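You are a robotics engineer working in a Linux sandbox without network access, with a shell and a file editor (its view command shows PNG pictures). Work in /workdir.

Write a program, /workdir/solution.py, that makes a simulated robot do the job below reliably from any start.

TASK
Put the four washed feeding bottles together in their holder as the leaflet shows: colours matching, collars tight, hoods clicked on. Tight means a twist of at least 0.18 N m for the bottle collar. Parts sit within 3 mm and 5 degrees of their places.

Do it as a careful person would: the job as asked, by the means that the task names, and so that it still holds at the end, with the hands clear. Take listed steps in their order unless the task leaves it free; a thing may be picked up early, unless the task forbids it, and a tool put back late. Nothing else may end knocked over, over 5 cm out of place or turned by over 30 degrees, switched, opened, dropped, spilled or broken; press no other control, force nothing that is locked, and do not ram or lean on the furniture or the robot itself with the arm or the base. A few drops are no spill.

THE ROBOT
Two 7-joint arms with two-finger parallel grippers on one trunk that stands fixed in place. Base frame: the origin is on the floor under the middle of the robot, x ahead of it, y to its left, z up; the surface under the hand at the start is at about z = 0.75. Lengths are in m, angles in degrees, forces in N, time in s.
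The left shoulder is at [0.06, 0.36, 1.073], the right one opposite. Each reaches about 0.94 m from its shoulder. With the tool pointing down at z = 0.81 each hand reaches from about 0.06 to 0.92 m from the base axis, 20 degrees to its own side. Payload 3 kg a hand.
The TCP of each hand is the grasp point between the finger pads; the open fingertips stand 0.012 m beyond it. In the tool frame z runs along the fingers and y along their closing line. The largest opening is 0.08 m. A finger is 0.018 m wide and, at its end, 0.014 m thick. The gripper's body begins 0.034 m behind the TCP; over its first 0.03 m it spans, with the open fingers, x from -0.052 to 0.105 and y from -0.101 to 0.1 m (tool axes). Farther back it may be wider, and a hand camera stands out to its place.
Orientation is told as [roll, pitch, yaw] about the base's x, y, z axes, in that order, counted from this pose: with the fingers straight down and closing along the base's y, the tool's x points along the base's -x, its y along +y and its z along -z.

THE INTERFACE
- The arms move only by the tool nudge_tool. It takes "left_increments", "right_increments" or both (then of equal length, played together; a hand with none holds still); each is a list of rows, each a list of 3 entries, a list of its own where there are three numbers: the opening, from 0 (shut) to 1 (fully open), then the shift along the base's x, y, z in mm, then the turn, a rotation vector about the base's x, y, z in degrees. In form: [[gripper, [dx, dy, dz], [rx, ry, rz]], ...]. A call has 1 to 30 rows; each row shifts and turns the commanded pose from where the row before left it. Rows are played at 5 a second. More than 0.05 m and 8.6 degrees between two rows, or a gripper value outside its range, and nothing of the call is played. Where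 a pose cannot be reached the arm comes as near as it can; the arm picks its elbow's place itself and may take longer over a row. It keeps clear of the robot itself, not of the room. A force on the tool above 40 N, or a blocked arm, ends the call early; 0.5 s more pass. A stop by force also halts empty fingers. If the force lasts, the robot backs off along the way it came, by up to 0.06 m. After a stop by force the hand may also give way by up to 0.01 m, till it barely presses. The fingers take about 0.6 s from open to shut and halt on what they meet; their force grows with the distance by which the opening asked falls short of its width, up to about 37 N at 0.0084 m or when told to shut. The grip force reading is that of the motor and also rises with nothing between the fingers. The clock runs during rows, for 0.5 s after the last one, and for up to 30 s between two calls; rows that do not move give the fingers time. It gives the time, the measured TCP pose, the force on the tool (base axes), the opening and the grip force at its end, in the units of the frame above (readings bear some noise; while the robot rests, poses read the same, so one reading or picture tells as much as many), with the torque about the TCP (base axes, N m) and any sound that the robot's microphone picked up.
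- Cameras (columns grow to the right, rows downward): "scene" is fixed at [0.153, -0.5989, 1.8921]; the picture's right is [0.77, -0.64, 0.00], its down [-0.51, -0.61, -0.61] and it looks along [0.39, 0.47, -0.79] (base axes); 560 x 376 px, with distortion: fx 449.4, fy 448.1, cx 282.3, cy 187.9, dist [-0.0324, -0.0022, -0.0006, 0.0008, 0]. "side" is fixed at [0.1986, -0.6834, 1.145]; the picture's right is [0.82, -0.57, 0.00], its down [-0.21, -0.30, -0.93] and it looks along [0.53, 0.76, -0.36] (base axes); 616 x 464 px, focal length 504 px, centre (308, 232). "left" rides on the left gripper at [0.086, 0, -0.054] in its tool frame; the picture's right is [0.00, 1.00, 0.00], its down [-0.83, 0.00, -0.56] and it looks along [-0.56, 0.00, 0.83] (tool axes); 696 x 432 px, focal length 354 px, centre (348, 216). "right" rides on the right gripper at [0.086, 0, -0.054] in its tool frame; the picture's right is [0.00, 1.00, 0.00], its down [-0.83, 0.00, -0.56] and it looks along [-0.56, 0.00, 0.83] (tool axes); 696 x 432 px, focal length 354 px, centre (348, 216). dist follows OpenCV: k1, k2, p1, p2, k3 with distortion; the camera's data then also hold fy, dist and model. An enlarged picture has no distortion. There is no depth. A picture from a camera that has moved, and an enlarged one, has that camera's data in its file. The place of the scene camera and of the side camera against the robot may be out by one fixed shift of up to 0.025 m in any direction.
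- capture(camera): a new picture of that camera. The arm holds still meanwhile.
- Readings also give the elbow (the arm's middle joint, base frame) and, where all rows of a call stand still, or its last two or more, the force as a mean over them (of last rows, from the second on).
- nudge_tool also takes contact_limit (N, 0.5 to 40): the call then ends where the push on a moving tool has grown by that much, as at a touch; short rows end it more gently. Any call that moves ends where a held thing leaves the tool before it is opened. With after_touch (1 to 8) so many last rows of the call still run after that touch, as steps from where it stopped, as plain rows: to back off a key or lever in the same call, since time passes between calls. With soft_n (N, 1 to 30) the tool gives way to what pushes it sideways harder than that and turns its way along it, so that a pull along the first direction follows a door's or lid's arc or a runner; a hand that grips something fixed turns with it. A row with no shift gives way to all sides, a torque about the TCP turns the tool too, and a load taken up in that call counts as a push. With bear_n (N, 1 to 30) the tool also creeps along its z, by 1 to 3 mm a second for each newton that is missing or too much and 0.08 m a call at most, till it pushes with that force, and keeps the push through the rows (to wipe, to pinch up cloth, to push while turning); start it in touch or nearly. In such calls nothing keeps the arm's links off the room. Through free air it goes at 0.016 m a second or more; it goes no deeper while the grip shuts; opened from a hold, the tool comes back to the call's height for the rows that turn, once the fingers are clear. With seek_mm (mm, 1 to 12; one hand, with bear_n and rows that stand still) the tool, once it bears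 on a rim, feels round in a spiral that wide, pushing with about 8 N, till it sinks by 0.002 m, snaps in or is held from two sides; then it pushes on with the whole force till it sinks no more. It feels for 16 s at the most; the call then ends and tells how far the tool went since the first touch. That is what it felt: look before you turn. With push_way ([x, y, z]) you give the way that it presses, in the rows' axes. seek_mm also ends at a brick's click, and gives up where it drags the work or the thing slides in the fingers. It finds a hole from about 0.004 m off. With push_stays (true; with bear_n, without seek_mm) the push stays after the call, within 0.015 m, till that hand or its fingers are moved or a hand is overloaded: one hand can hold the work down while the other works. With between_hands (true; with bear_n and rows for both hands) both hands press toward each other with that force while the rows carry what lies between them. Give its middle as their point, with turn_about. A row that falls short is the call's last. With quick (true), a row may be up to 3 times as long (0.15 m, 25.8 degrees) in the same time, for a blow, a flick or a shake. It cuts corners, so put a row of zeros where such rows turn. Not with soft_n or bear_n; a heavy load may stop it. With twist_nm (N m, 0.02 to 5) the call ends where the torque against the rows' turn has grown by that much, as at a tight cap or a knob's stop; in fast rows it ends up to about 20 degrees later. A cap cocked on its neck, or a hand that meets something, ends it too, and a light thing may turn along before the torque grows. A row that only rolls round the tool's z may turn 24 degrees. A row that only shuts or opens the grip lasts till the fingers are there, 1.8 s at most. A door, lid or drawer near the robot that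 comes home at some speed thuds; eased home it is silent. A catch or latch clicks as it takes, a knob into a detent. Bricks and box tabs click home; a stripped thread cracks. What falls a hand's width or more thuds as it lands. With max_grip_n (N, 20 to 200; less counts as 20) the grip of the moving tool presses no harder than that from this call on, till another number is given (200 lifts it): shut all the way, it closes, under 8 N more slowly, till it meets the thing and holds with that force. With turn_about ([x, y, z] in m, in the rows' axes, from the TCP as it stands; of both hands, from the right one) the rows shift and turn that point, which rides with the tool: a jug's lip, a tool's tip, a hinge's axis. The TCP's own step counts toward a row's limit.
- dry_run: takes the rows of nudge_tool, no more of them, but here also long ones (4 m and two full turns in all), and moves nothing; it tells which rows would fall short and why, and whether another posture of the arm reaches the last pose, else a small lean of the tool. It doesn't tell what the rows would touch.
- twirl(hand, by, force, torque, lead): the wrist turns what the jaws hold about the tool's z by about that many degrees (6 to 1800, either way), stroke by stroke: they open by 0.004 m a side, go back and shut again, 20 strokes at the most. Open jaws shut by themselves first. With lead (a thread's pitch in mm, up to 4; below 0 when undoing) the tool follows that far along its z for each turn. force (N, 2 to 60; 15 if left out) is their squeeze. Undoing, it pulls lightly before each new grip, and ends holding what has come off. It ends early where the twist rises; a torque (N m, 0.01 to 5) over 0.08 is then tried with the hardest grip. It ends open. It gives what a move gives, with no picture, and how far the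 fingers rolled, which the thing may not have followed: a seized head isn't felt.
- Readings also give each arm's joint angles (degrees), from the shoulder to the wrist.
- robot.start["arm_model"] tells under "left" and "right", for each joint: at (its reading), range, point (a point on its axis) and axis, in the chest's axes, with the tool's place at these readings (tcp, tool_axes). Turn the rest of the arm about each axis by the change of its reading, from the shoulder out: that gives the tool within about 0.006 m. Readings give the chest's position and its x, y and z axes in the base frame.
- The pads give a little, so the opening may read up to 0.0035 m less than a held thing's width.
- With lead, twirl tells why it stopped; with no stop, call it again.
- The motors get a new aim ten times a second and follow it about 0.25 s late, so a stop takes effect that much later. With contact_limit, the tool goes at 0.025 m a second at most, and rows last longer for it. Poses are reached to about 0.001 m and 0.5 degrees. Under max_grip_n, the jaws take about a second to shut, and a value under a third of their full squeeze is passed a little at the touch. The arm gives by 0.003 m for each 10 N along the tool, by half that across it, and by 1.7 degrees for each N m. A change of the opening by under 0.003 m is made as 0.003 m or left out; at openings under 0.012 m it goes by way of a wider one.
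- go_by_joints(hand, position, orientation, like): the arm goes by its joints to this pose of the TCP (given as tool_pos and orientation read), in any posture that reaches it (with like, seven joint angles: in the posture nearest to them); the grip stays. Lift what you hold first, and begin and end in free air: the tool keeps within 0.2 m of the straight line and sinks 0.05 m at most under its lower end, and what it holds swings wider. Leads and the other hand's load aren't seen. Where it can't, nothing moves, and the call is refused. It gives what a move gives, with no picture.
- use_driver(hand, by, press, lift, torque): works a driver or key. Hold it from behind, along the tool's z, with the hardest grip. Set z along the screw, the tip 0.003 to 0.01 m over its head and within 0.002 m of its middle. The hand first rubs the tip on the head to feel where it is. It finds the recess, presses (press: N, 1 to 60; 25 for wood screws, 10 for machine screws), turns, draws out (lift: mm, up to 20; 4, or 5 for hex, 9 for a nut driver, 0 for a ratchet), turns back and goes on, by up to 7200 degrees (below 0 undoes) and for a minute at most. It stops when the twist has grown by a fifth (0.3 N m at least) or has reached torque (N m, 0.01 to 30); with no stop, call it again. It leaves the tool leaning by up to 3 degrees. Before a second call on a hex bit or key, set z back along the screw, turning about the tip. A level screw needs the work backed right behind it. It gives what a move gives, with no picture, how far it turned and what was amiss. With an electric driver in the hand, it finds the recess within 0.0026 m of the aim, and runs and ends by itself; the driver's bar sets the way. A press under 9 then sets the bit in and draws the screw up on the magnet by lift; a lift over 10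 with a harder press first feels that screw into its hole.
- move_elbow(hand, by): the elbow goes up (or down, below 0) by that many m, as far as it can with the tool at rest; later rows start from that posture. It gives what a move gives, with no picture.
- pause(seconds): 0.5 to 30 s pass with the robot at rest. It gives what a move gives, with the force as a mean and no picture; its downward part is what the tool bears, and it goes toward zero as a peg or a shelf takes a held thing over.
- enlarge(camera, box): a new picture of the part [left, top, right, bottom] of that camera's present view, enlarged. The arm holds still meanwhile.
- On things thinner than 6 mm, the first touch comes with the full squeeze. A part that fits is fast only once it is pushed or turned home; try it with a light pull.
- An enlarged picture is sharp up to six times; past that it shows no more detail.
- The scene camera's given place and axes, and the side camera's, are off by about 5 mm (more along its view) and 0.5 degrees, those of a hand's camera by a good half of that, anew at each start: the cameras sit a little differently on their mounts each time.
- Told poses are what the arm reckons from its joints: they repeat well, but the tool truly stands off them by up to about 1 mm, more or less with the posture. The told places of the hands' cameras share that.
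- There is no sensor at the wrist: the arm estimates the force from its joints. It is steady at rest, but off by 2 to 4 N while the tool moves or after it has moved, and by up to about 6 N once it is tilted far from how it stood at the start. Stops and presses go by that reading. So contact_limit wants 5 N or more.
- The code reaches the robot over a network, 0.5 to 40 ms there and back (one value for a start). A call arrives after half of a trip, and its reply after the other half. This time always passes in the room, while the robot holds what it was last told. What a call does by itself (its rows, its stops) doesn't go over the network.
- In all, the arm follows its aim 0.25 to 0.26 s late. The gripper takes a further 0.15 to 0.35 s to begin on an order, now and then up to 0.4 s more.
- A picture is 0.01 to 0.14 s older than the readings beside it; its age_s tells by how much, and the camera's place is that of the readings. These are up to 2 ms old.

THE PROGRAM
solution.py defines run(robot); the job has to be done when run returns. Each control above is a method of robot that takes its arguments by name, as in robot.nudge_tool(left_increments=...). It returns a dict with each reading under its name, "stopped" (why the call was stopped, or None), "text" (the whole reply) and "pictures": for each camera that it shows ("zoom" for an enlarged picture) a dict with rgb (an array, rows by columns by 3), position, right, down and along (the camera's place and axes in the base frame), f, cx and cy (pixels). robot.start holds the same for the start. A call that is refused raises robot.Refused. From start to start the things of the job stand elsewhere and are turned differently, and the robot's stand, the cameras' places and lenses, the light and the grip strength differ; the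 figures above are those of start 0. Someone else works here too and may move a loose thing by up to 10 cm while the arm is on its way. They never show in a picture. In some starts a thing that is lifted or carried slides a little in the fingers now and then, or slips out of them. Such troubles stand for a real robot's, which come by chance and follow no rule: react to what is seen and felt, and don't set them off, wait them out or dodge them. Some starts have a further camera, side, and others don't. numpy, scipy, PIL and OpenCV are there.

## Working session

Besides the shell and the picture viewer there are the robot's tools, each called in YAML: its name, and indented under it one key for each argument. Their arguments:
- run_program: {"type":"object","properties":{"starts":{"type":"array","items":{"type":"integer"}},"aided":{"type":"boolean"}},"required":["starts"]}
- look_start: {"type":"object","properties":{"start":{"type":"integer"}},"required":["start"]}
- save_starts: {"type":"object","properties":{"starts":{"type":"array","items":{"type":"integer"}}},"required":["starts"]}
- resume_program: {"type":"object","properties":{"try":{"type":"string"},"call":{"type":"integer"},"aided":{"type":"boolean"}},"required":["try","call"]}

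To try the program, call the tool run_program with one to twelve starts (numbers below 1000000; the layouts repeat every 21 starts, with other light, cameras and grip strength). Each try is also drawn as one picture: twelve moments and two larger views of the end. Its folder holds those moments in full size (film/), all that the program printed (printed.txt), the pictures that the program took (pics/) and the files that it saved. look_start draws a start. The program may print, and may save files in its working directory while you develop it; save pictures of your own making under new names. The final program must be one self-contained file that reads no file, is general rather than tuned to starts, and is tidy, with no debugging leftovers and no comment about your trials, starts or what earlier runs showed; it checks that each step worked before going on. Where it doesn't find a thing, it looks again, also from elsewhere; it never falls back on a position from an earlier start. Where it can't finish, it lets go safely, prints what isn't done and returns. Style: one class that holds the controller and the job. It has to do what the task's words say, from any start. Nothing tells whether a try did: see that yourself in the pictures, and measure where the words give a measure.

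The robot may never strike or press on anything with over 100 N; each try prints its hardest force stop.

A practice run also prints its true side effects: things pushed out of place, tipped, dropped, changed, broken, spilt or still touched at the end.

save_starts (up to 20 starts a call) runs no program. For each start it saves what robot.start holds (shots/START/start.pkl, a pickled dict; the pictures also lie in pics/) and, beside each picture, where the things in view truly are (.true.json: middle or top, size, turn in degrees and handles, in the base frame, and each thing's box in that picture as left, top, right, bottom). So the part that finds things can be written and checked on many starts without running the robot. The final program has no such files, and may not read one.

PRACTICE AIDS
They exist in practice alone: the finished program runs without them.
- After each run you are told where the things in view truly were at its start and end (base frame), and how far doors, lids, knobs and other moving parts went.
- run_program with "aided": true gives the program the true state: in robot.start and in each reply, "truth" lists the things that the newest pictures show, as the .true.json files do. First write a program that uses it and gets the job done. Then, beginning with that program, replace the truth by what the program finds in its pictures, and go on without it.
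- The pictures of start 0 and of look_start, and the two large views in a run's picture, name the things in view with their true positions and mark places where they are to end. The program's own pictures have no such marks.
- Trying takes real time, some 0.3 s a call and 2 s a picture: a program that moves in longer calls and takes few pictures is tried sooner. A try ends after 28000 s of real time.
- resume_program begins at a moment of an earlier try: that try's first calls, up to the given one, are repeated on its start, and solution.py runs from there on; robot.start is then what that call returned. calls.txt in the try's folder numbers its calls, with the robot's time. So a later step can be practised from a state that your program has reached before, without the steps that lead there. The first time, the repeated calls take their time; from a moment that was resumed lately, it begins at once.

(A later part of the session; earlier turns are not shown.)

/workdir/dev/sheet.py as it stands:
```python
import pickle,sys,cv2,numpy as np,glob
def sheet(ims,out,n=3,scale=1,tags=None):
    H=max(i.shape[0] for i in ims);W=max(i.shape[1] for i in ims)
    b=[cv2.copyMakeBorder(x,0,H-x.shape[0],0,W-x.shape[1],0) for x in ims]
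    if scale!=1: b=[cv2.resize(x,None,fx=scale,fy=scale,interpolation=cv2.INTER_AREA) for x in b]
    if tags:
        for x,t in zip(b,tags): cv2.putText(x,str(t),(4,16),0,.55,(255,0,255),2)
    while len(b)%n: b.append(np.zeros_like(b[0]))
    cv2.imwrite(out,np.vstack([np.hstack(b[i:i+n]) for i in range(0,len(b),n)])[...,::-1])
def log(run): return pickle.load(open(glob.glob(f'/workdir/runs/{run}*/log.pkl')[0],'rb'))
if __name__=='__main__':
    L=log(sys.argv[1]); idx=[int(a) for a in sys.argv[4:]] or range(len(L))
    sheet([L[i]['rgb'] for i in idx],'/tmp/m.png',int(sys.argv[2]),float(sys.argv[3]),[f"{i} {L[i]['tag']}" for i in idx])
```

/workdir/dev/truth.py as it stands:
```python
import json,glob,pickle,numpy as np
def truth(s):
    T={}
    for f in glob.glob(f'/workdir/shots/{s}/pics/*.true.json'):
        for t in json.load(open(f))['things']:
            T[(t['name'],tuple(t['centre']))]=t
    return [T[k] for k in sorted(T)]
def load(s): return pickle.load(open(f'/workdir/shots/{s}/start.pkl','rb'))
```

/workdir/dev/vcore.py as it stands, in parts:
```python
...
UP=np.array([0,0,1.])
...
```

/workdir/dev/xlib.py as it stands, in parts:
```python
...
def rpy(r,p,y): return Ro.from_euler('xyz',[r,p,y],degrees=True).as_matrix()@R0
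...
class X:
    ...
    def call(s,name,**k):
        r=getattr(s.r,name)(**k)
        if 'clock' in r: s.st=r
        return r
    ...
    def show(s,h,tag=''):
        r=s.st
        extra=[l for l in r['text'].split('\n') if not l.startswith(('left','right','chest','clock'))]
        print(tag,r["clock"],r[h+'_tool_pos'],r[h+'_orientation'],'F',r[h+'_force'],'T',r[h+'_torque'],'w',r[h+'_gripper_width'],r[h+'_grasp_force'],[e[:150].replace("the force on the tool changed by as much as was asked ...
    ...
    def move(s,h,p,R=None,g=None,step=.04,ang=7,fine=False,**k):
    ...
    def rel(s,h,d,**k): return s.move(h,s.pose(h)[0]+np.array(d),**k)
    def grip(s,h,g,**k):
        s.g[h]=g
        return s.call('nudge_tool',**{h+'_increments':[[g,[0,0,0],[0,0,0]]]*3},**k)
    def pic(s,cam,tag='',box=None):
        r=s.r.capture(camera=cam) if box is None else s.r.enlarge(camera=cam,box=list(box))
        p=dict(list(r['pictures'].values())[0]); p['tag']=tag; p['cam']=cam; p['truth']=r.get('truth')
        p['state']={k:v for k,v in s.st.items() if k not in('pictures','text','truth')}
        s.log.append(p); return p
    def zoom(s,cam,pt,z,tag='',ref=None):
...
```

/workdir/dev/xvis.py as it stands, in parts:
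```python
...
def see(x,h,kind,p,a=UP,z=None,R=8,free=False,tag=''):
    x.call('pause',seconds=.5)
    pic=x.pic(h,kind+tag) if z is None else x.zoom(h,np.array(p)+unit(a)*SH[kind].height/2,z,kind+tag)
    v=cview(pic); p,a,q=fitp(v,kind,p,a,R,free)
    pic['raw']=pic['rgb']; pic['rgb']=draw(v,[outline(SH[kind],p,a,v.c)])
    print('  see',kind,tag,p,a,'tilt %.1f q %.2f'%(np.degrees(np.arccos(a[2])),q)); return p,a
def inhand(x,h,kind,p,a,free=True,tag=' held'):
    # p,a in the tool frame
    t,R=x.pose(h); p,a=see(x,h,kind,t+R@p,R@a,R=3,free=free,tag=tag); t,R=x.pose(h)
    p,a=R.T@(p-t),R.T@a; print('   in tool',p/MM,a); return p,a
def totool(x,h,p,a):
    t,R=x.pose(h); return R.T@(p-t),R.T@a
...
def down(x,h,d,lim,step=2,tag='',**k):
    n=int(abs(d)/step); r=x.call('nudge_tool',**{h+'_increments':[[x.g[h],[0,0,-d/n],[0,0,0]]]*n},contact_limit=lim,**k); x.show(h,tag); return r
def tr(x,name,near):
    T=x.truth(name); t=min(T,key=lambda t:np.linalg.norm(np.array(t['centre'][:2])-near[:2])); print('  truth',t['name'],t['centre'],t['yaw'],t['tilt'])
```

resume_program:
  try: "018_start0"
  call: 266
  aided: true

```text
start 0: the program ran to its end; ended at 329 s after 19 calls; force stops 0; side effects: bb bottle green is still touched; bb collar green is still touched; picture: runs/019_start0/film.png
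truly, at the start (base frame, m): bottle holder middle [0.67, 0.135, 0.767], turned -91.0 degrees; feeding bottle middle [0.649, 0.405, 0.814], turned -91.0 degrees; vent tube middle [0.478, 0.368, 0.77], turned -18.0 degrees; rubber teat middle [0.533, -0.115, 0.777], turned -67.0 degrees; feeding bottle middle [0.641, 0.533, 0.814], turned 18.0 degrees; vent tube middle [0.469, 0.466, 0.77], turned -167.0 degrees; rubber teat middle [0.466, -0.079, 0.774], turned -61.0 degrees; feeding bottle middle [0.763, 0.415, 0.814], turned 48.0 degrees; vent tube middle [0.514, 0.43, 0.77], turned -55.0 degrees; rubber teat middle [0.675, -0.088, 0.777], turned -90.0 degrees; feeding bottle middle [0.567, 0.517, 0.814], turned -90.0 degrees; vent tube middle [0.73, 0.535, 0.77], turned 35.0 degrees; rubber teat middle [0.835, -0.153, 0.769], turned -93.0 degrees; bottle collar middle [0.605, -0.134, 0.768], turned 13.0 degrees; bottle hood middle [0.741, -0.071, 0.781], turned 103.0 degrees; bottle collar middle [0.943, -0.267, 0.76], turned -126.0 degrees
truly, at the end (base frame, m): bottle holder middle [0.673, 0.135, 0.767], turned -91.0 degrees; feeding bottle middle [0.649, 0.405, 0.814], turned -91.0 degrees; vent tube middle [0.478, 0.368, 0.77], turned -18.0 degrees; rubber teat middle [0.671, 0.017, 0.894], turned 118.0 degrees; feeding bottle middle [0.641, 0.533, 0.814], turned 18.0 degrees; vent tube middle [0.671, 0.017, 0.847], turned -60.0 degrees; rubber teat middle [0.466, -0.079, 0.774], turned -61.0 degrees; feeding bottle middle [0.763, 0.415, 0.814], turned 48.0 degrees; vent tube middle [0.514, 0.43, 0.77], turned -56.0 degrees; rubber teat middle [0.675, -0.088, 0.777], turned -90.0 degrees; feeding bottle middle [0.671, 0.018, 0.816], turned 79.0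 degrees; vent tube middle [0.73, 0.535, 0.77], turned 35.0 degrees; rubber teat middle [0.835, -0.153, 0.769], turned -93.0 degrees; bottle collar middle [0.605, -0.134, 0.768], turned 13.0 degrees; bottle hood middle [0.741, -0.071, 0.781], turned 103.0 degrees; bottle collar middle [0.943, -0.267, 0.76], turned -126.0 degrees
 313.8 [0.6704, 0.0181, 0.9303] [-0.1, 0.1, -164.8] F [0.5, -0.5, -0.9] T [-0.09, 0.11, 0.05] w 0.0598 0.0 
 316.3 [0.6711, 0.0181, 0.8817] [-0.2, 0.1, -164.9] F [-1.4, 1.9, -0.5] T [-0.17, -0.09, 0.09] w 0.0598 0.1 
 316.3 [0.668, 0.019, 0.8121] [1.5, 87.2, -178.5] F [-0.7, -1.2, 1.8] T [-0.33, -0.01, 0.46] w 0.0486 37.4 
grip 317.8 [0.671, 0.0182, 0.8817] [-0.2, 0.1, -165.3] F [-1.4, 1.2, -0.7] T [-0.11, -0.08, 0.23] w 0.0481 37.1 
 317.8 [0.668, 0.0189, 0.8122] [0.8, 87.2, -179.1] F [-0.3, -2.2, 1.7] T [-0.3, -0.02, 0.47] w 0.0486 36.8 
[82.0, 121.0]
0 [-0.2, 0.2, -166.2] [-1.1, 0.6, -0.8] [-0.06, -0.06, 0.63] L [1.6, 87.2, -179.2] [-0.37, -0.05, -0.04] [81.0, 120.0] None []
1 [-0.1, 0.2, -168.5] [-0.8, 0.7, -0.7] [-0.11, -0.02, 0.49] L [1.6, 87.2, -179.0] [-0.3, -0.02, 0.08]  None []
2 [-0.1, 0.2, -170.1] [1.0, 1.2, -0.8] [-0.21, 0.11, 0.72] L [1.8, 87.3, -179.0] [-0.28, 0.0, -0.03]  None []
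3 [-0.1, 0.2, -171.8] [0.9, 0.4, -1.8] [-0.21, 0.15, 0.85] L [2.3, 87.3, -178.7] [-0.24, -0.01, -0.12] [81.0, 120.0] None []
4 [-0.1, 0.2, -173.6] [0.2, 1.6, 0.6] [-0.24, -0.04, 0.89] L [2.2, 87.3, -179.0] [-0.29, -0.07, -0.26]  None []
5 [-0.1, 0.2, -175.7] [-0.8, 1.5, -0.3] [-0.18, -0.13, 0.83] L [1.4, 87.2, -180.0] [-0.19, -0.03, -0.28]  None []
6 [-0.1, 0.2, -177.3] [0.3, 0.2, 0.5] [-0.1, 0.02, 1.05] L [1.3, 87.3, 179.7] [-0.26, -0.04, -0.48] [79.0, 118.0] None []
```

```bash
cd /workdir; tail -1 runs/019_start0/calls.txt; python3 - <<'E'
import sys; sys.path.insert(0,'dev')
from truth import *
s=load(0); p=s['pictures']['scene']
for u in [(322,288),(328,214)]:
    d=np.array(p['along'])+np.array(p['right'])*(u[0]-p['cx'])/p['f']+np.array(p['down'])*(u[1]-p['cy'])/p['f']
    c=np.array(p['position']); print(c+d*(.781-c[2])/d[2])
for s in range(21):
    h=[t for t in truth(s) if 'holder' in t['name']][0]; c=np.array(h['centre'][:2]); a=np.radians(h['yaw']); e=np.array([np.cos(a),np.sin(a)])
    print(s,c,h['yaw'],'R',[round(np.linalg.norm(c+e*k*.078-[.06,-.36]),3) for k in(-1.5,-.5,.5,1.5)],'L',[round(np.linalg.norm(c+e*k*.078-[.06,.36]),3) for k in(-1.5,-.5,.5,1.5)])
E
```

```text
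285 328.6 s capture
[ 0.57156468 -0.26283082  0.781     ]
[ 0.7488554  -0.09876223  0.781     ]
0 [0.67  0.135] -91.0 R [np.float64(0.866), np.float64(0.811), np.float64(0.761), np.float64(0.716)] L [np.float64(0.622), np.float64(0.638), np.float64(0.664), np.float64(0.698)]
1 [0.624 0.031] -91.0 R [np.float64(0.761), np.float64(0.71), np.float64(0.664), np.float64(0.625)] L [np.float64(0.604), np.float64(0.635), np.float64(0.673), np.float64(0.717)]
2 [0.702 0.13 ] -94.0 R [np.float64(0.889), np.float64(0.834), np.float64(0.782), np.float64(0.736)] L [np.float64(0.66), np.float64(0.672), np.float64(0.694), np.float64(0.722)]
3 [0.657 0.031] -91.0 R [np.float64(0.785), np.float64(0.736), np.float64(0.692), np.float64(0.655)] L [np.float64(0.635), np.float64(0.664), np.float64(0.701), np.float64(0.744)]
4 [0.529 0.026] -73.0 R [np.float64(0.661), np.float64(0.623), np.float64(0.594), np.float64(0.573)] L [np.float64(0.488), np.float64(0.545), np.float64(0.607), np.float64(0.672)]
5 [0.613 0.084] -95.0 R [np.float64(0.795), np.float64(0.737), np.float64(0.683), np.float64(0.634)] L [np.float64(0.585), np.float64(0.605), np.float64(0.633), np.float64(0.67)]
6 [ 0.582 -0.021] -70.0 R [np.float64(0.659), np.float64(0.632), np.float64(0.615), np.float64(0.607)] L [np.float64(0.553), np.float64(0.614), np.float64(0.679), np.float64(0.746)]
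7 [0.626 0.023] -81.0 R [np.float64(0.741), np.float64(0.701), np.float64(0.668), np.float64(0.643)] L [np.float64(0.591), np.float64(0.634), np.float64(0.684), np.float64(0.739)]
8 [ 0.615 -0.022] -92.0 R [np.float64(0.721), np.float64(0.672), np.float64(0.629), np.float64(0.594)] L [np.float64(0.619), np.float64(0.654), np.float64(0.696), np.float64(0.743)]
9 [ 0.73  -0.022] -95.0 R [np.float64(0.818), np.float64(0.772), np.float64(0.731), np.float64(0.696)] L [np.float64(0.73), np.float64(0.756), np.float64(0.788), np.float64(0.827)]
10 [0.606 0.08 ] -90.0 R [np.float64(0.78), np.float64(0.726), np.float64(0.677), np.float64(0.634)] L [np.float64(0.57), np.float64(0.597), np.float64(0.632), np.float64(0.675)]
11 [ 0.641 -0.023] -80.0 R [np.float64(0.72), np.float64(0.686), np.float64(0.659), np.float64(0.641)] L [np.float64(0.621), np.float64(0.67), np.float64(0.723), np.float64(0.781)]
12 [0.652 0.082] -87.0 R [np.float64(0.81), np.float64(0.761), np.float64(0.718), np.float64(0.681)] L [np.float64(0.608), np.float64(0.637), np.float64(0.673), np.float64(0.717)]
13 [ 0.618 -0.015] -97.0 R [np.float64(0.735), np.float64(0.681), np.float64(0.632), np.float64(0.59)] L [np.float64(0.628), np.float64(0.656), np.float64(0.691), np.float64(0.733)]
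14 [0.682 0.025] -82.0 R [np.float64(0.786), np.float64(0.748), np.float64(0.717), np.float64(0.693)] L [np.float64(0.644), np.float64(0.684), np.float64(0.73), np.float64(0.781)]
15 [0.667 0.138] -92.0 R [np.float64(0.867), np.float64(0.811), np.float64(0.76), np.float64(0.713)] L [np.float64(0.62), np.float64(0.635), np.float64(0.659), np.float64(0.692)]
16 [0.604 0.076] -95.0 R [np.float64(0.783), np.float64(0.725), np.float64(0.671), np.float64(0.622)] L [np.float64(0.579), np.float64(0.6), np.float64(0.63), np.float64(0.667)]
17 [0.679 0.087] -81.0 R [np.float64(0.823), np.float64(0.782), np.float64(0.747), np.float64(0.718)] L [np.float64(0.621), np.float64(0.656), np.float64(0.698), np.float64(0.746)]
18 [0.732 0.082] -78.0 R [np.float64(0.854), np.float64(0.819), np.float64(0.791), np.float64(0.77)] L [np.float64(0.668), np.float64(0.706), np.float64(0.75), np.float64(0.799)]
19 [ 0.702 -0.076] -81.0 R [np.float64(0.741), np.float64(0.713), np.float64(0.693), np.float64(0.681)] L [np.float64(0.701), np.float64(0.75), np.float64(0.803), np.float64(0.86)]
20 [0.762 0.121] -93.0 R [np.float64(0.927), np.float64(0.875), np.float64(0.828), np.float64(0.785)] L [np.float64(0.719), np.float64(0.732), np.float64(0.753), np.float64(0.782)]
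```

```bash
cd /workdir; cat > dev/e13.py <<'E'
def byaw(x,b):
    T=x.r.capture(camera='side')['truth']
    return [min([t for t in T if nm in t['name']],key=lambda t:np.linalg.norm(np.array(t['centre'][:2])-b[:2]))['yaw'] for nm in('feeding','teat')]
def tw(x,d,n,tag,still=3,**k):
    r=x.call('nudge_tool',right_increments=[[0,[0,0,0],[0,0,d]]]*n+[[0,[0,0,0],[0,0,0]]]*still,**k)
    print(tag,r['clock'],r['right_orientation'][2],r['right_torque'][2],'L',r['left_torque'][2],r['stopped'],[l for l in r['text'].split('\n') if not l.startswith(('left','right','chest','clock'))])
def main(x):
    h='right'; b=np.array([.671,.018,.760]); x.g['right']=0; x.g['left']=0; side=x.pic('side')
    x.grip(h,.75); tw0=x.call('pause',seconds=1); x.show(h,'open'); x.show('left'); print(byaw(x,b))
    x.grip(h,0); x.show(h,'shut'); x.show('left')
    for i in range(14): tw(x,1,2,'undo')
    print(byaw(x,b))
    tw(x,-2,30,'fast',still=0,twist_nm=.45); x.call('pause',seconds=.5); x.show(h); x.show('left')
    tw(x,-1,20,'again',still=0,twist_nm=.2); x.call('pause',seconds=.5); x.show(h); x.show('left');print(byaw(x,b))
    x.grip(h,.75); x.show(h); x.show('left'); x.rel(h,[0,0,.12]); x.grip('left',.8); x.rel('left',[-.07,0,0]); x.rel('left',[0,0,.15])
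    r=x.call('go_by_joints',hand='left',position=[.45,.3,1.05],orientation=[0,0,0],like=[4,-31,4,150,2,60,7]); x.show('left')
    x.move(h,[.6,-.1,1.0],rpy(0,0,90)); R=rpy(0,0,0); p=np.array([.565,-.24,.758])
    x.move(h,np.r_[p[:2],.98],R,g=.95); x.move(h,p+[0,0,.13],R,fine=True)
    p,_=see(x,h,'hood',p,R=35); p[2]=.758
    x.move(h,p+[0,0,.09],R,fine=True); p,_=see(x,h,'hood',p,R=4); p[2]=.758
    x.move(h,p+[0,0,.05],R,fine=True); x.move(h,p+[0,0,.021],R,fine=True,step=.01)
    pt,at=totool(x,h,p,UP); x.grip(h,0); x.show(h,'gripped'); x.rel(h,[0,0,.2]); x.show(h,'lifted')
    inhand(x,h,'hood',pt,at); print(pt,at)
    x.move(h,[.64,.018,.97],R,fine=True)
    c,_=see(x,h,'collar',b+[0,0,.101],R=4)
    x.move(h,[c[0],c[1],.95],R,fine=True); x.pic(h,'above')
    x.move(h,[c[0],c[1],.915],R,fine=True); x.zoom('side',b+[0,0,.12],6,'hood',side)
    down(x,h,.03,6,step=.002/1000*1000 if 0 else .002,tag='touch') if 0 else None
    r=x.call('nudge_tool',right_increments=[[0,[0,0,-2],[0,0,0]]]*15,contact_limit=6); x.show(h,'touch'); x.zoom('side',b+[0,0,.12],6,'touch',side); x.pic(h,'touch')
    for i in range(14):
        r=x.call('nudge_tool',right_increments=[[0,[0,0,-.5],[0,0,0]]]*2+[[0,[0,0,0],[0,0,0]]]*2); x.show(h,str(i))
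        if r['stopped'] or r['right_force'][2]>32: break
    x.zoom('side',b+[0,0,.12],6,'pressed',side); x.pic(h,'pressed')
E
cat dev/xlib.py dev/vcore.py dev/xvis.py dev/kin.py dev/e13.py > solution.py
```

```text
(no output)
```

resume_program:
  try: "019_start0"
  call: 285
  aided: true

```text
start 0: the program ran to its end; ended at 427 s after 85 calls; force stops 0; side effects: bb hood green is still touched; picture: runs/020_start0/film.png
truly, at the start (base frame, m): bottle holder middle [0.67, 0.135, 0.767], turned -91.0 degrees; feeding bottle middle [0.649, 0.405, 0.814], turned -91.0 degrees; vent tube middle [0.478, 0.368, 0.77], turned -18.0 degrees; rubber teat middle [0.533, -0.115, 0.777], turned -67.0 degrees; feeding bottle middle [0.641, 0.533, 0.814], turned 18.0 degrees; vent tube middle [0.469, 0.466, 0.77], turned -167.0 degrees; rubber teat middle [0.466, -0.079, 0.774], turned -61.0 degrees; feeding bottle middle [0.763, 0.415, 0.814], turned 48.0 degrees; vent tube middle [0.514, 0.43, 0.77], turned -55.0 degrees; rubber teat middle [0.675, -0.088, 0.777], turned -90.0 degrees; feeding bottle middle [0.567, 0.517, 0.814], turned -90.0 degrees; vent tube middle [0.73, 0.535, 0.77], turned 35.0 degrees; rubber teat middle [0.835, -0.153, 0.769], turned -93.0 degrees; bottle collar middle [0.605, -0.134, 0.768], turned 13.0 degrees; bottle hood middle [0.741, -0.071, 0.781], turned 103.0 degrees; bottle collar middle [0.943, -0.267, 0.76], turned -126.0 degrees
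truly, at the end (base frame, m): bottle holder middle [0.673, 0.135, 0.767], turned -91.0 degrees; feeding bottle middle [0.649, 0.405, 0.814], turned -91.0 degrees; vent tube middle [0.478, 0.368, 0.77], turned -18.0 degrees; rubber teat middle [0.673, 0.018, 0.893], turned 121.0 degrees; feeding bottle middle [0.641, 0.533, 0.814], turned 18.0 degrees; vent tube middle [0.673, 0.019, 0.847], turned -59.0 degrees; rubber teat middle [0.466, -0.079, 0.774], turned -61.0 degrees; feeding bottle middle [0.763, 0.415, 0.814], turned 48.0 degrees; vent tube middle [0.514, 0.43, 0.77], turned -56.0 degrees; rubber teat middle [0.675, -0.088, 0.777], turned -90.0 degrees; feeding bottle middle [0.673, 0.019, 0.816], turned 78.0 degrees; vent tube middle [0.73, 0.535, 0.77], turned 35.0 degrees; rubber teat middle [0.835, -0.153, 0.769], turned -93.0 degrees; bottle collar middle [0.605, -0.134, 0.768], turned 13.0 degrees; bottle hood middle [0.741, -0.071, 0.781], turned 103.0 degrees; bottle collar middle [0.943, -0.267, 0.76], turned -126.0 degrees
19, 0.8121] [0.2, 87.2, 178.7] F [-0.9, -1.0, 1.7] T [-0.2, -0.09, 0.47] w 0.0485 36.5 
 369.5 [0.45, 0.3006, 1.0499] [0.2, 0.0, 0.0] F [1.2, -2.2, 0.4] T [0.18, 0.09, -0.03] w 0.0645 0.0 
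  see hood  [ 0.5655 -0.2424  0.7574] [0. 0. 1.] tilt 0.0 q 0.53
  see hood  [ 0.5655 -0.2425  0.758 ] [0. 0. 1.] tilt 0.0 q 0.65
gripped 392.4 [0.5653, -0.2418, 0.7793] [0.1, -0.1, 0.1] F [0.6, 1.2, 1.1] T [-0.13, 0.0, 0.07] w 0.0438 35.4 
lifted 394.2 [0.5651, -0.2428, 0.9792] [0.0, 0.0, 0.1] F [-2.4, -1.2, -2.3] T [0.17, -0.17, 0.09] w 0.0438 36.1 
  see hood  held [ 0.5758 -0.2426  0.9524] [-0.0993 -0.0308  0.9946] tilt 6.0 q 0.42
   in tool [-10.3613   0.042   26.6562] [ 0.0976 -0.0289 -0.9948]
[0.0001 0.0005 0.0206] [ 0.  0. -1.]
  see collar  [0.6719 0.0184 0.8603] [0. 0. 1.] tilt 0.0 q 0.39
touch 408.9 [0.6717, 0.0192, 0.8988] [0.0, 0.1, -0.3] F [-1.7, 0.5, 1.6] T [-0.12, -0.14, 0.11] w 0.0486 36.7 ['stopped in row 11 (right hand): the force on the tool changed by as much as was asked']
0 410.2 [0.6716, 0.0191, 0.8986] [-0.1, 0.1, -0.3] F [-1.9, 0.3, 3.8] T [-0.17, -0.11, 0.11] w 0.0486 37.3 
1 411.5 [0.6715, 0.019, 0.8983] [-0.1, 0.1, -0.3] F [-2.1, 0.2, 5.6] T [-0.2, -0.07, 0.12] w 0.0486 37.4 
2 412.9 [0.6717, 0.019, 0.8979] [-0.1, 0.1, -0.3] F [-2.4, 0.1, 6.6] T [-0.23, -0.06, 0.12] w 0.0486 37.1 
3 414.2 [0.6714, 0.0187, 0.8954] [0.0, 0.0, -0.3] F [-1.4, 1.2, 1.9] T [-0.23, -0.06, 0.13] w 0.0486 36.8 
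4 415.5 [0.6714, 0.0186, 0.8952] [0.0, 0.0, -0.3] F [-1.4, 1.3, 2.5] T [-0.22, -0.07, 0.13] w 0.0486 36.9 
5 416.8 [0.6715, 0.0187, 0.895] [0.0, 0.0, -0.3] F [-1.5, 1.3, 4.0] T [-0.24, -0.05, 0.13] w 0.0486 37.3 
6 418.1 [0.6717, 0.0189, 0.895] [0.0, 0.0, -0.3] F [-1.8, 0.3, 4.6] T [-0.18, 0.01, 0.18] w 0.0486 37.5 
7 419.4 [0.672, 0.0193, 0.8951] [0.0, 0.0, -0.3] F [-1.9, -0.1, 6.0] T [-0.15, 0.06, 0.19] w 0.0486 37.2 
8 420.8 [0.6718, 0.019, 0.895] [0.1, -0.1, -0.3] F [-1.5, -0.4, 7.5] T [-0.07, 0.06, 0.14] w 0.0486 36.9 
9 422.1 [0.672, 0.0192, 0.895] [0.1, -0.1, -0.3] F [-2.9, -0.4, 9.5] T [-0.16, -0.03, 0.19] w 0.0486 36.7 
10 423.4 [0.6721, 0.0192, 0.8949] [0.1, -0.2, -0.3] F [-2.2, -0.3, 10.1] T [-0.17, -0.03, 0.13] w 0.0486 36.7 
11 424.7 [0.6723, 0.0193, 0.8949] [0.1, -0.2, -0.3] F [-2.0, -0.3, 10.9] T [-0.15, 0.02, 0.17] w 0.0486 37.3 
12 426.0 [0.6726, 0.0191, 0.8947] [0.1, -0.2, -0.3] F [-2.5, -0.4, 12.2] T [-0.18, 0.0, 0.15] w 0.0486 37.0 
13 427.4 [0.6729, 0.0193, 0.8946] [0.2, -0.2, -0.3] F [-3.3, -1.0, 14.3] T [-0.16, 0.02, 0.14] w 0.0486 37.1
```

```bash
cd /workdir; head -28 runs/020_start0/printed.txt | cut -c1-220;  python3 dev/sheet.py 020 4 0.7 2 3 4 5 7 8 9 10 11
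```

```text
open 331.7 [0.6711, 0.0181, 0.8817] [-0.1, 0.2, -179.3] F [-0.3, -0.7, -0.3] T [-0.11, -0.01, 0.13] w 0.0599 0.0 
 331.7 [0.6681, 0.0189, 0.8121] [1.0, 87.3, -178.9] F [0.2, -1.5, 1.1] T [-0.2, -0.02, 0.52] w 0.0485 36.4 
[81.0, 120.0]
shut 333.7 [0.6711, 0.0183, 0.8817] [-0.1, 0.2, -179.3] F [-0.4, -0.8, -0.6] T [-0.08, -0.01, 0.13] w 0.0482 37.0 
 333.7 [0.6681, 0.0188, 0.8121] [0.4, 87.3, -179.6] F [0.1, -2.1, 1.3] T [-0.17, 0.01, 0.49] w 0.0485 36.2 
undo 335.2 -178.2 -0.37 L 1.07 None []
undo 336.8 -176.1 -0.17 L 0.89 None []
undo 338.3 -174.0 -0.24 L 0.99 None []
undo 339.8 -172.1 -0.45 L 1.13 None []
undo 341.3 -170.5 -0.62 L 1.3 None []
undo 342.8 -168.8 -0.77 L 1.42 None []
undo 344.3 -166.9 -0.81 L 1.5 None []
undo 345.9 -164.8 -0.66 L 1.49 None []
undo 347.4 -162.6 -0.7 L 1.41 None []
undo 348.9 -160.4 -0.74 L 1.32 None []
undo 350.4 -158.5 -0.63 L 1.23 None []
undo 351.9 -156.3 -0.54 L 1.15 None []
undo 353.4 -154.0 -0.51 L 1.14 None []
undo 355.0 -151.9 -0.37 L 1.02 None []
[81.0, 122.0]
fast 356.1 -153.8 -0.08 L 0.55 stopped in row 4 (right hand): the torque grew by the amount asked; the commanded pose is now the measured one ['stopped in row 4 (right hand): the torque grew by the amount asked; the comm
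 357.2 [0.671, 0.0186, 0.8817] [0.0, -0.1, -153.9] F [-1.4, -0.3, -1.9] T [0.0, 0.01, -0.07] w 0.0481 36.2 
 357.2 [0.668, 0.0191, 0.8121] [-0.1, 87.2, 178.9] F [-1.0, -1.7, 1.9] T [-0.16, -0.1, 0.59] w 0.0485 36.5 
again 358.2 -154.5 0.12 L 0.45 stopped in row 3 (right hand): the torque grew by the amount asked; the commanded pose is now the measured one ['stopped in row 3 (right hand): the torque grew by the amount asked; the comm
 359.2 [0.671, 0.0185, 0.8817] [0.0, 0.0, -154.5] F [-0.5, -0.7, -1.9] T [0.1, -0.02, 0.08] w 0.0481 37.1 
 359.2 [0.6681, 0.019, 0.8121] [0.0, 87.2, 178.5] F [-1.0, -1.0, 1.7] T [-0.15, -0.08, 0.5] w 0.0485 36.9 
[79.0, 120.0]
 360.8 [0.671, 0.0185, 0.8817] [0.0, 0.0, -154.5] F [-0.5, -0.9, -1.9] T [0.14, -0.01, 0.12] w 0.0601 0.0 Traceback (most recent call last):
  File "/workdir/dev/sheet.py", line 13, in <module>
    sheet([L[i]['rgb'] for i in idx],'/tmp/m.png',int(sys.argv[2]),float(sys.argv[3]),[f"{i} {L[i]['tag']}" for i in idx])
           ~^^^
IndexError: list index out of range
```

View /tmp/m.png

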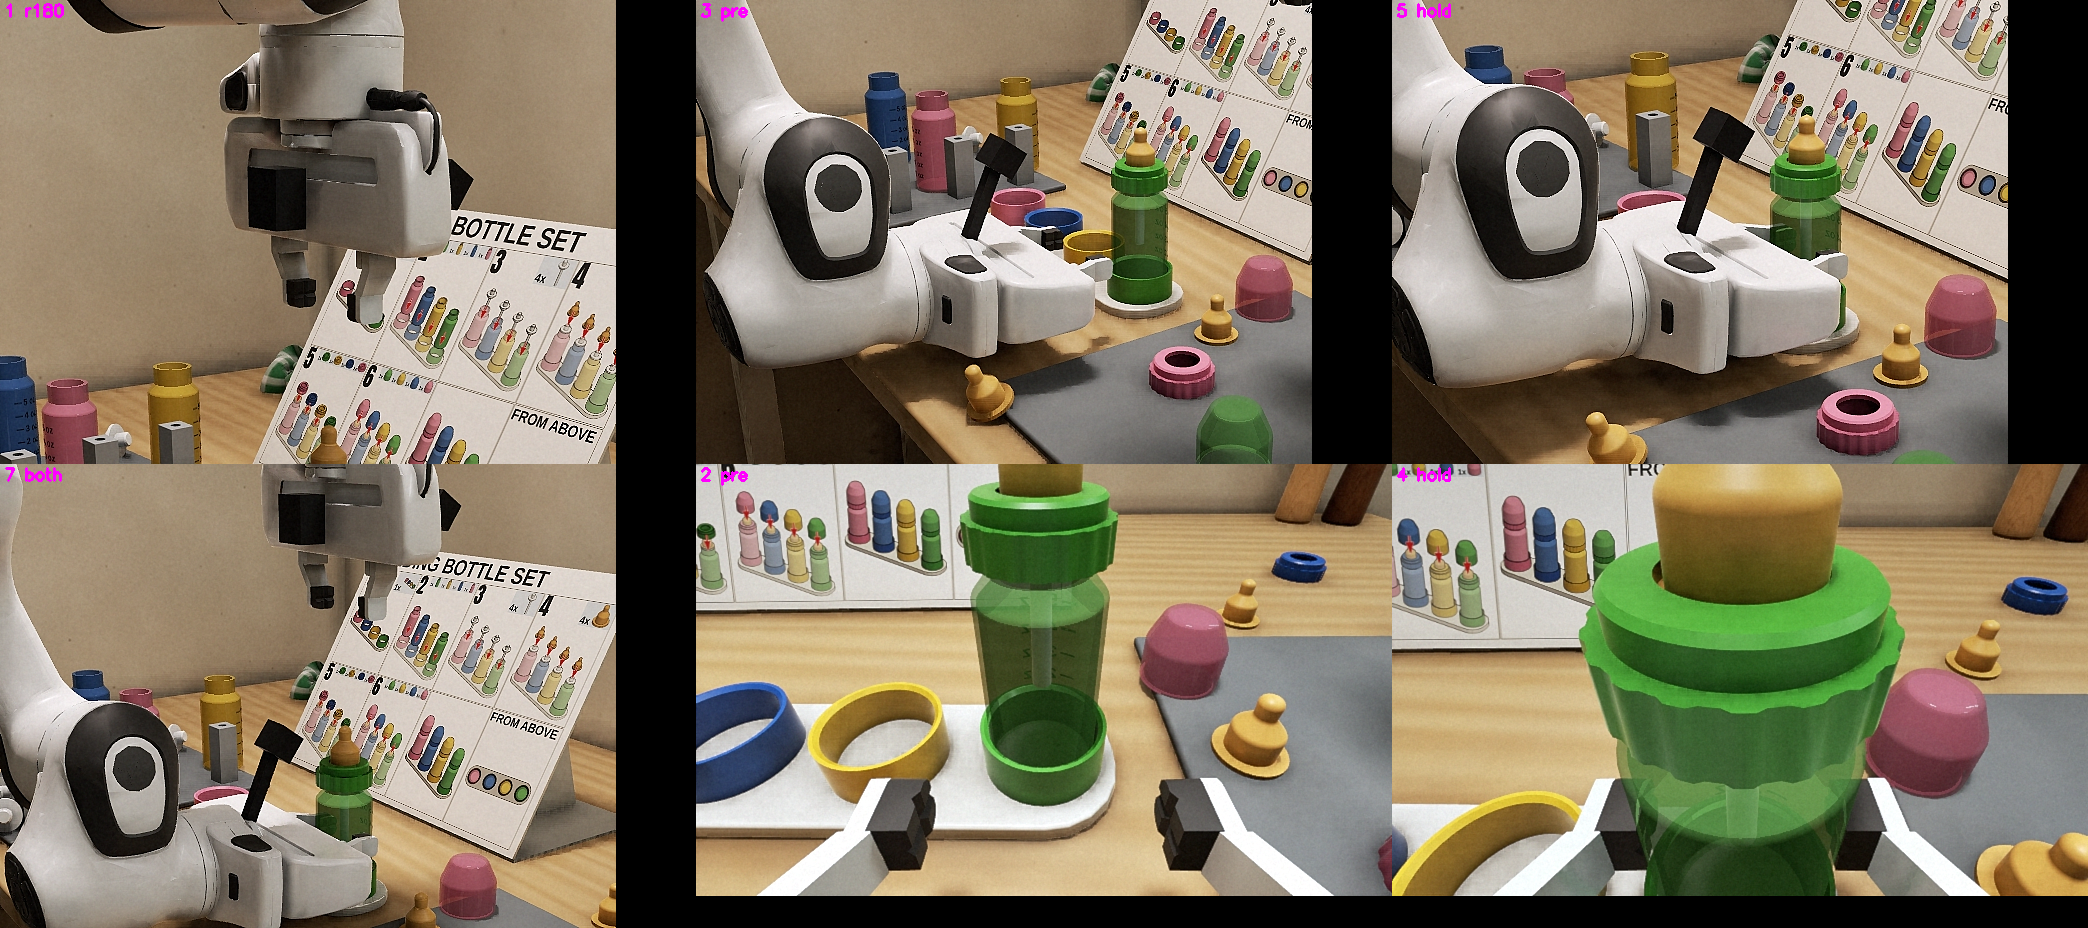

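```bash
cd /workdir; python3 dev/sheet.py 020 4 0.7 2 3 4 5 7 8 9 10
```

```text
(no output)
```

View /tmp/m.png

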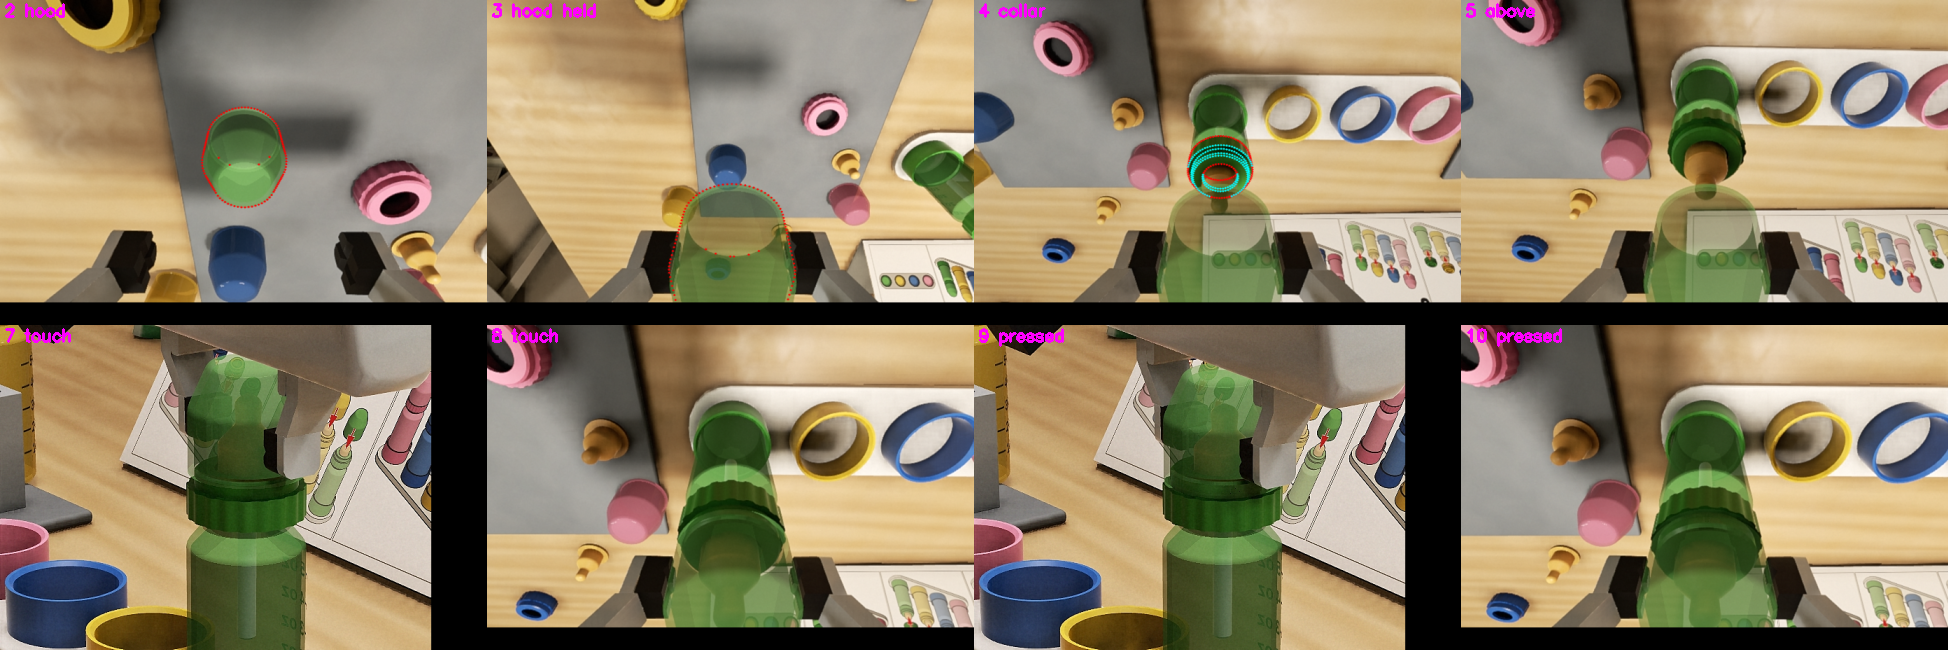

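```bash
cd /workdir; tail -1 runs/020_start0/calls.txt
cat > dev/e14.py <<'E'
def main(x):
    h='right'; b=np.array([.673,.019,.760]); x.g['right']=0; side=x.pic('side')
    r=x.call('nudge_tool',right_increments=[[0,[0,0,1],[0,0,0]]]*10+[[0,[0,0,0],[0,0,0]]]*2); x.show(h,'unload'); tr(x,'feeding',b)
    r=x.call('nudge_tool',right_increments=[[0,[0,0,1],[0,0,0]]]*10+[[0,[0,0,0],[0,0,0]]]*2); x.show(h,'pull'); tr(x,'feeding',b); print(r['text'])
    x.zoom('side',b+[0,0,.08],4,'pull',side)
    r=x.call('nudge_tool',right_increments=[[0,[0,0,-2],[0,0,0]]]*15,contact_limit=6); x.show(h,'down')
    x.grip(h,.8); x.rel(h,[0,0,.06]); x.grip(h,.05)
    x.move(h,[.673,.019,.94],fine=True)
    r=x.call('nudge_tool',right_increments=[[.05,[0,0,-1],[0,0,0]]]*20,contact_limit=6); x.show(h,'top')
    r=x.call('nudge_tool',right_increments=[[.05,[0,0,0],[0,0,0]]]*8,bear_n=20); x.show(h,'top20')
    x.rel(h,[0,0,.03]); x.grip(h,.8)
    x.move(h,[.673,.019,.96],fine=True); see(x,h,'hood',b+[0,0,.114],R=3,free=True)
    # finger pictures
    x.move(h,[.55,.0,.95],rpy(0,0,0))
    for g in(1,.4): x.grip(h,g); x.show(h); x.pic(h,'f'); x.pic(h,'f',[88,270,348,432])
    # ring pitch
    for k in(1,2,3):
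        x.move(h,[.64,.019+.078*k,.86],rpy(0,0,0),fine=True); see(x,h,'ring',[.673,.019+.078*k,.75],R=6)
E
cat dev/xlib.py dev/vcore.py dev/xvis.py dev/kin.py dev/e14.py > solution.py; sed -i 's/x.move(h,\[.64,.019+.078\*k,.86\],rpy(0,0,0),fine=True)/x.move(h,[.60,.019+.078*k,.90],rpy(0,0,0),fine=True)/' solution.py
```

```text
370 427.4 s capture
```

resume_program:
  try: "020_start0"
  call: 370
  aided: true

```text
start 0: the program ran to its end; ended at 472 s after 44 calls; force stops 0; side effects: none; picture: runs/021_start0/film.png
truly, at the start (base frame, m): bottle holder middle [0.67, 0.135, 0.767], turned -91.0 degrees; feeding bottle middle [0.649, 0.405, 0.814], turned -91.0 degrees; vent tube middle [0.478, 0.368, 0.77], turned -18.0 degrees; rubber teat middle [0.533, -0.115, 0.777], turned -67.0 degrees; feeding bottle middle [0.641, 0.533, 0.814], turned 18.0 degrees; vent tube middle [0.469, 0.466, 0.77], turned -167.0 degrees; rubber teat middle [0.466, -0.079, 0.774], turned -61.0 degrees; feeding bottle middle [0.763, 0.415, 0.814], turned 48.0 degrees; vent tube middle [0.514, 0.43, 0.77], turned -55.0 degrees; rubber teat middle [0.675, -0.088, 0.777], turned -90.0 degrees; feeding bottle middle [0.567, 0.517, 0.814], turned -90.0 degrees; vent tube middle [0.73, 0.535, 0.77], turned 35.0 degrees; rubber teat middle [0.835, -0.153, 0.769], turned -93.0 degrees; bottle collar middle [0.605, -0.134, 0.768], turned 13.0 degrees; bottle hood middle [0.741, -0.071, 0.781], turned 103.0 degrees; bottle collar middle [0.943, -0.267, 0.76], turned -126.0 degrees
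truly, at the end (base frame, m): bottle holder middle [0.673, 0.135, 0.767], turned -91.0 degrees; feeding bottle middle [0.649, 0.405, 0.814], turned -91.0 degrees; vent tube middle [0.478, 0.368, 0.77], turned -18.0 degrees; rubber teat middle [0.673, 0.018, 0.894], turned 122.0 degrees; feeding bottle middle [0.641, 0.533, 0.814], turned 18.0 degrees; vent tube middle [0.672, 0.019, 0.847], turned -59.0 degrees; rubber teat middle [0.466, -0.079, 0.774], turned -61.0 degrees; feeding bottle middle [0.763, 0.415, 0.814], turned 48.0 degrees; vent tube middle [0.514, 0.43, 0.77], turned -56.0 degrees; rubber teat middle [0.675, -0.088, 0.777], turned -90.0 degrees; feeding bottle middle [0.672, 0.019, 0.816], turned 78.0 degrees; vent tube middle [0.73, 0.535, 0.77], turned 35.0 degrees; rubber teat middle [0.835, -0.153, 0.769], turned -93.0 degrees; bottle collar middle [0.605, -0.134, 0.768], turned 13.0 degrees; bottle hood middle [0.741, -0.071, 0.781], turned 103.0 degrees; bottle collar middle [0.943, -0.267, 0.76], turned -126.0 degrees
unload 430.4 [0.6718, 0.0183, 0.8955] [0.0, 0.0, -0.3] F [-2.1, 0.0, 0.9] T [0.08, -0.37, -0.08] w 0.0486 37.0 
  truth feeding bottle [0.672, 0.019, 0.816] 78.0 0
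pull 433.3 [0.6719, 0.0184, 0.9047] [0.0, 0.0, -0.3] F [-2.0, 1.1, 0.3] T [-0.3, -0.04, 0.09] w 0.0486 37.0 
  truth feeding bottle [0.672, 0.019, 0.816] 78.0 0
clock: 433.3
left_tool_pos: [0.45, 0.3, 1.0495]
left_orientation: [0.2, 0.0, -0.1]
left_force: [0.8, -2.6, 0.6]
left_mean force: [0.81, -2.6, 0.66]
left_torque: [0.14, 0.07, -0.19]
left_gripper_width: 0.0645
left_grasp_force: 0.1
left_joint angles: [-0.4, -25.8, 8.8, 148.0, 4.3, 57.7, 5.2]
left_elbow: [-0.0042, 0.3469, 1.3932]
right_tool_pos: [0.6719, 0.0184, 0.9047]
right_orientation: [0.0, 0.0, -0.3]
right_force: [-2.0, 1.1, 0.3]
right_mean force: [-2.05, 1.05, 0.26]
right_torque: [-0.3, -0.04, 0.09]
right_gripper_width: 0.0486
right_grasp_force: 37.0
right_joint angles: [40.4, 41.0, -11.2, 83.7, 8.8, 56.1, 27.3]
right_elbow: [0.2749, -0.1979, 1.258]
right joints allow a turn about the tool's z of: [100.0, -260.0]
chest position: [0.0, 0.0, 1.0729]
chest axes: [[1.0, 0.0, 0.0], [0.0, 1.0, 0.0], [0.0, 0.0, 1.0]]
down 435.5 [0.6723, 0.0192, 0.8954] [0.0, 0.0, -0.3] F [-2.4, -0.4, 2.5] T [0.09, -0.19, 0.18] w 0.0486 36.6 ['stopped in row 8 (right hand): the force on the tool changed by as much as was asked']
top 444.0 [0.6731, 0.0186, 0.9356] [0.0, 0.0, -0.3] F [-1.8, -0.1, 2.2] T [-0.12, -0.15, 0.08] w 0.0032 0.1 ['stopped in row 7 (right hand): the force on the tool changed by as much as was asked']
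top20 446.1 [0.6743, 0.0193, 0.9346] [0.1, -0.3, -0.3] F [-4.2, -3.9, 20.3] T [-0.22, 0.06, 0.02] w 0.0032 0.1 
  see hood  [0.672  0.0193 0.8752] [0.068  0.0086 0.9976] tilt 3.9 q 0.53
 455.4 [0.5494, -0.0006, 0.9505] [-0.2, 0.1, 0.1] F [0.5, 1.7, -0.4] T [-0.14, -0.02, 0.03] w 0.08 0.1 
 457.3 [0.5495, -0.0006, 0.9505] [-0.2, 0.1, 0.1] F [0.6, 1.7, -0.3] T [-0.15, -0.01, 0.03] w 0.0315 0.1 
  see ring  [0.6748 0.0972 0.7475] [0. 0. 1.] tilt 0.0 q 0.53
  see ring  [0.6756 0.175  0.7474] [0. 0. 1.] tilt 0.0 q 0.53
  see ring  [0.6761 0.2544 0.7479] [0. 0. 1.] tilt 0.0 q 0.52
```

```bash
cd /workdir; python3 dev/sheet.py 021 3 1 1 2 4 5 6 7; grep -n "" runs/021_start0/calls.txt | sed -n 371,392p
```

```text
371:371 427.4 s capture
372:372 430.4 s nudge_tool
373:373 430.4 s capture
374:374 433.3 s nudge_tool
375:375 433.3 s capture
376:376 433.4 s enlarge
377:377 435.5 s nudge_tool
378:378 436.8 s nudge_tool
379:379 437.7 s nudge_tool
380:380 439.6 s nudge_tool
381:381 440.3 s nudge_tool
382:382 441.3 s nudge_tool
383:383 442.2 s nudge_tool
384:384 444.0 s nudge_tool
385:385 446.1 s nudge_tool
386:386 446.9 s nudge_tool
387:387 448.8 s nudge_tool
388:388 449.5 s nudge_tool
389:389 450.4 s nudge_tool
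390:390 451.3 s nudge_tool
391:391 452.3 s pause
392:392 452.4 s capture
```

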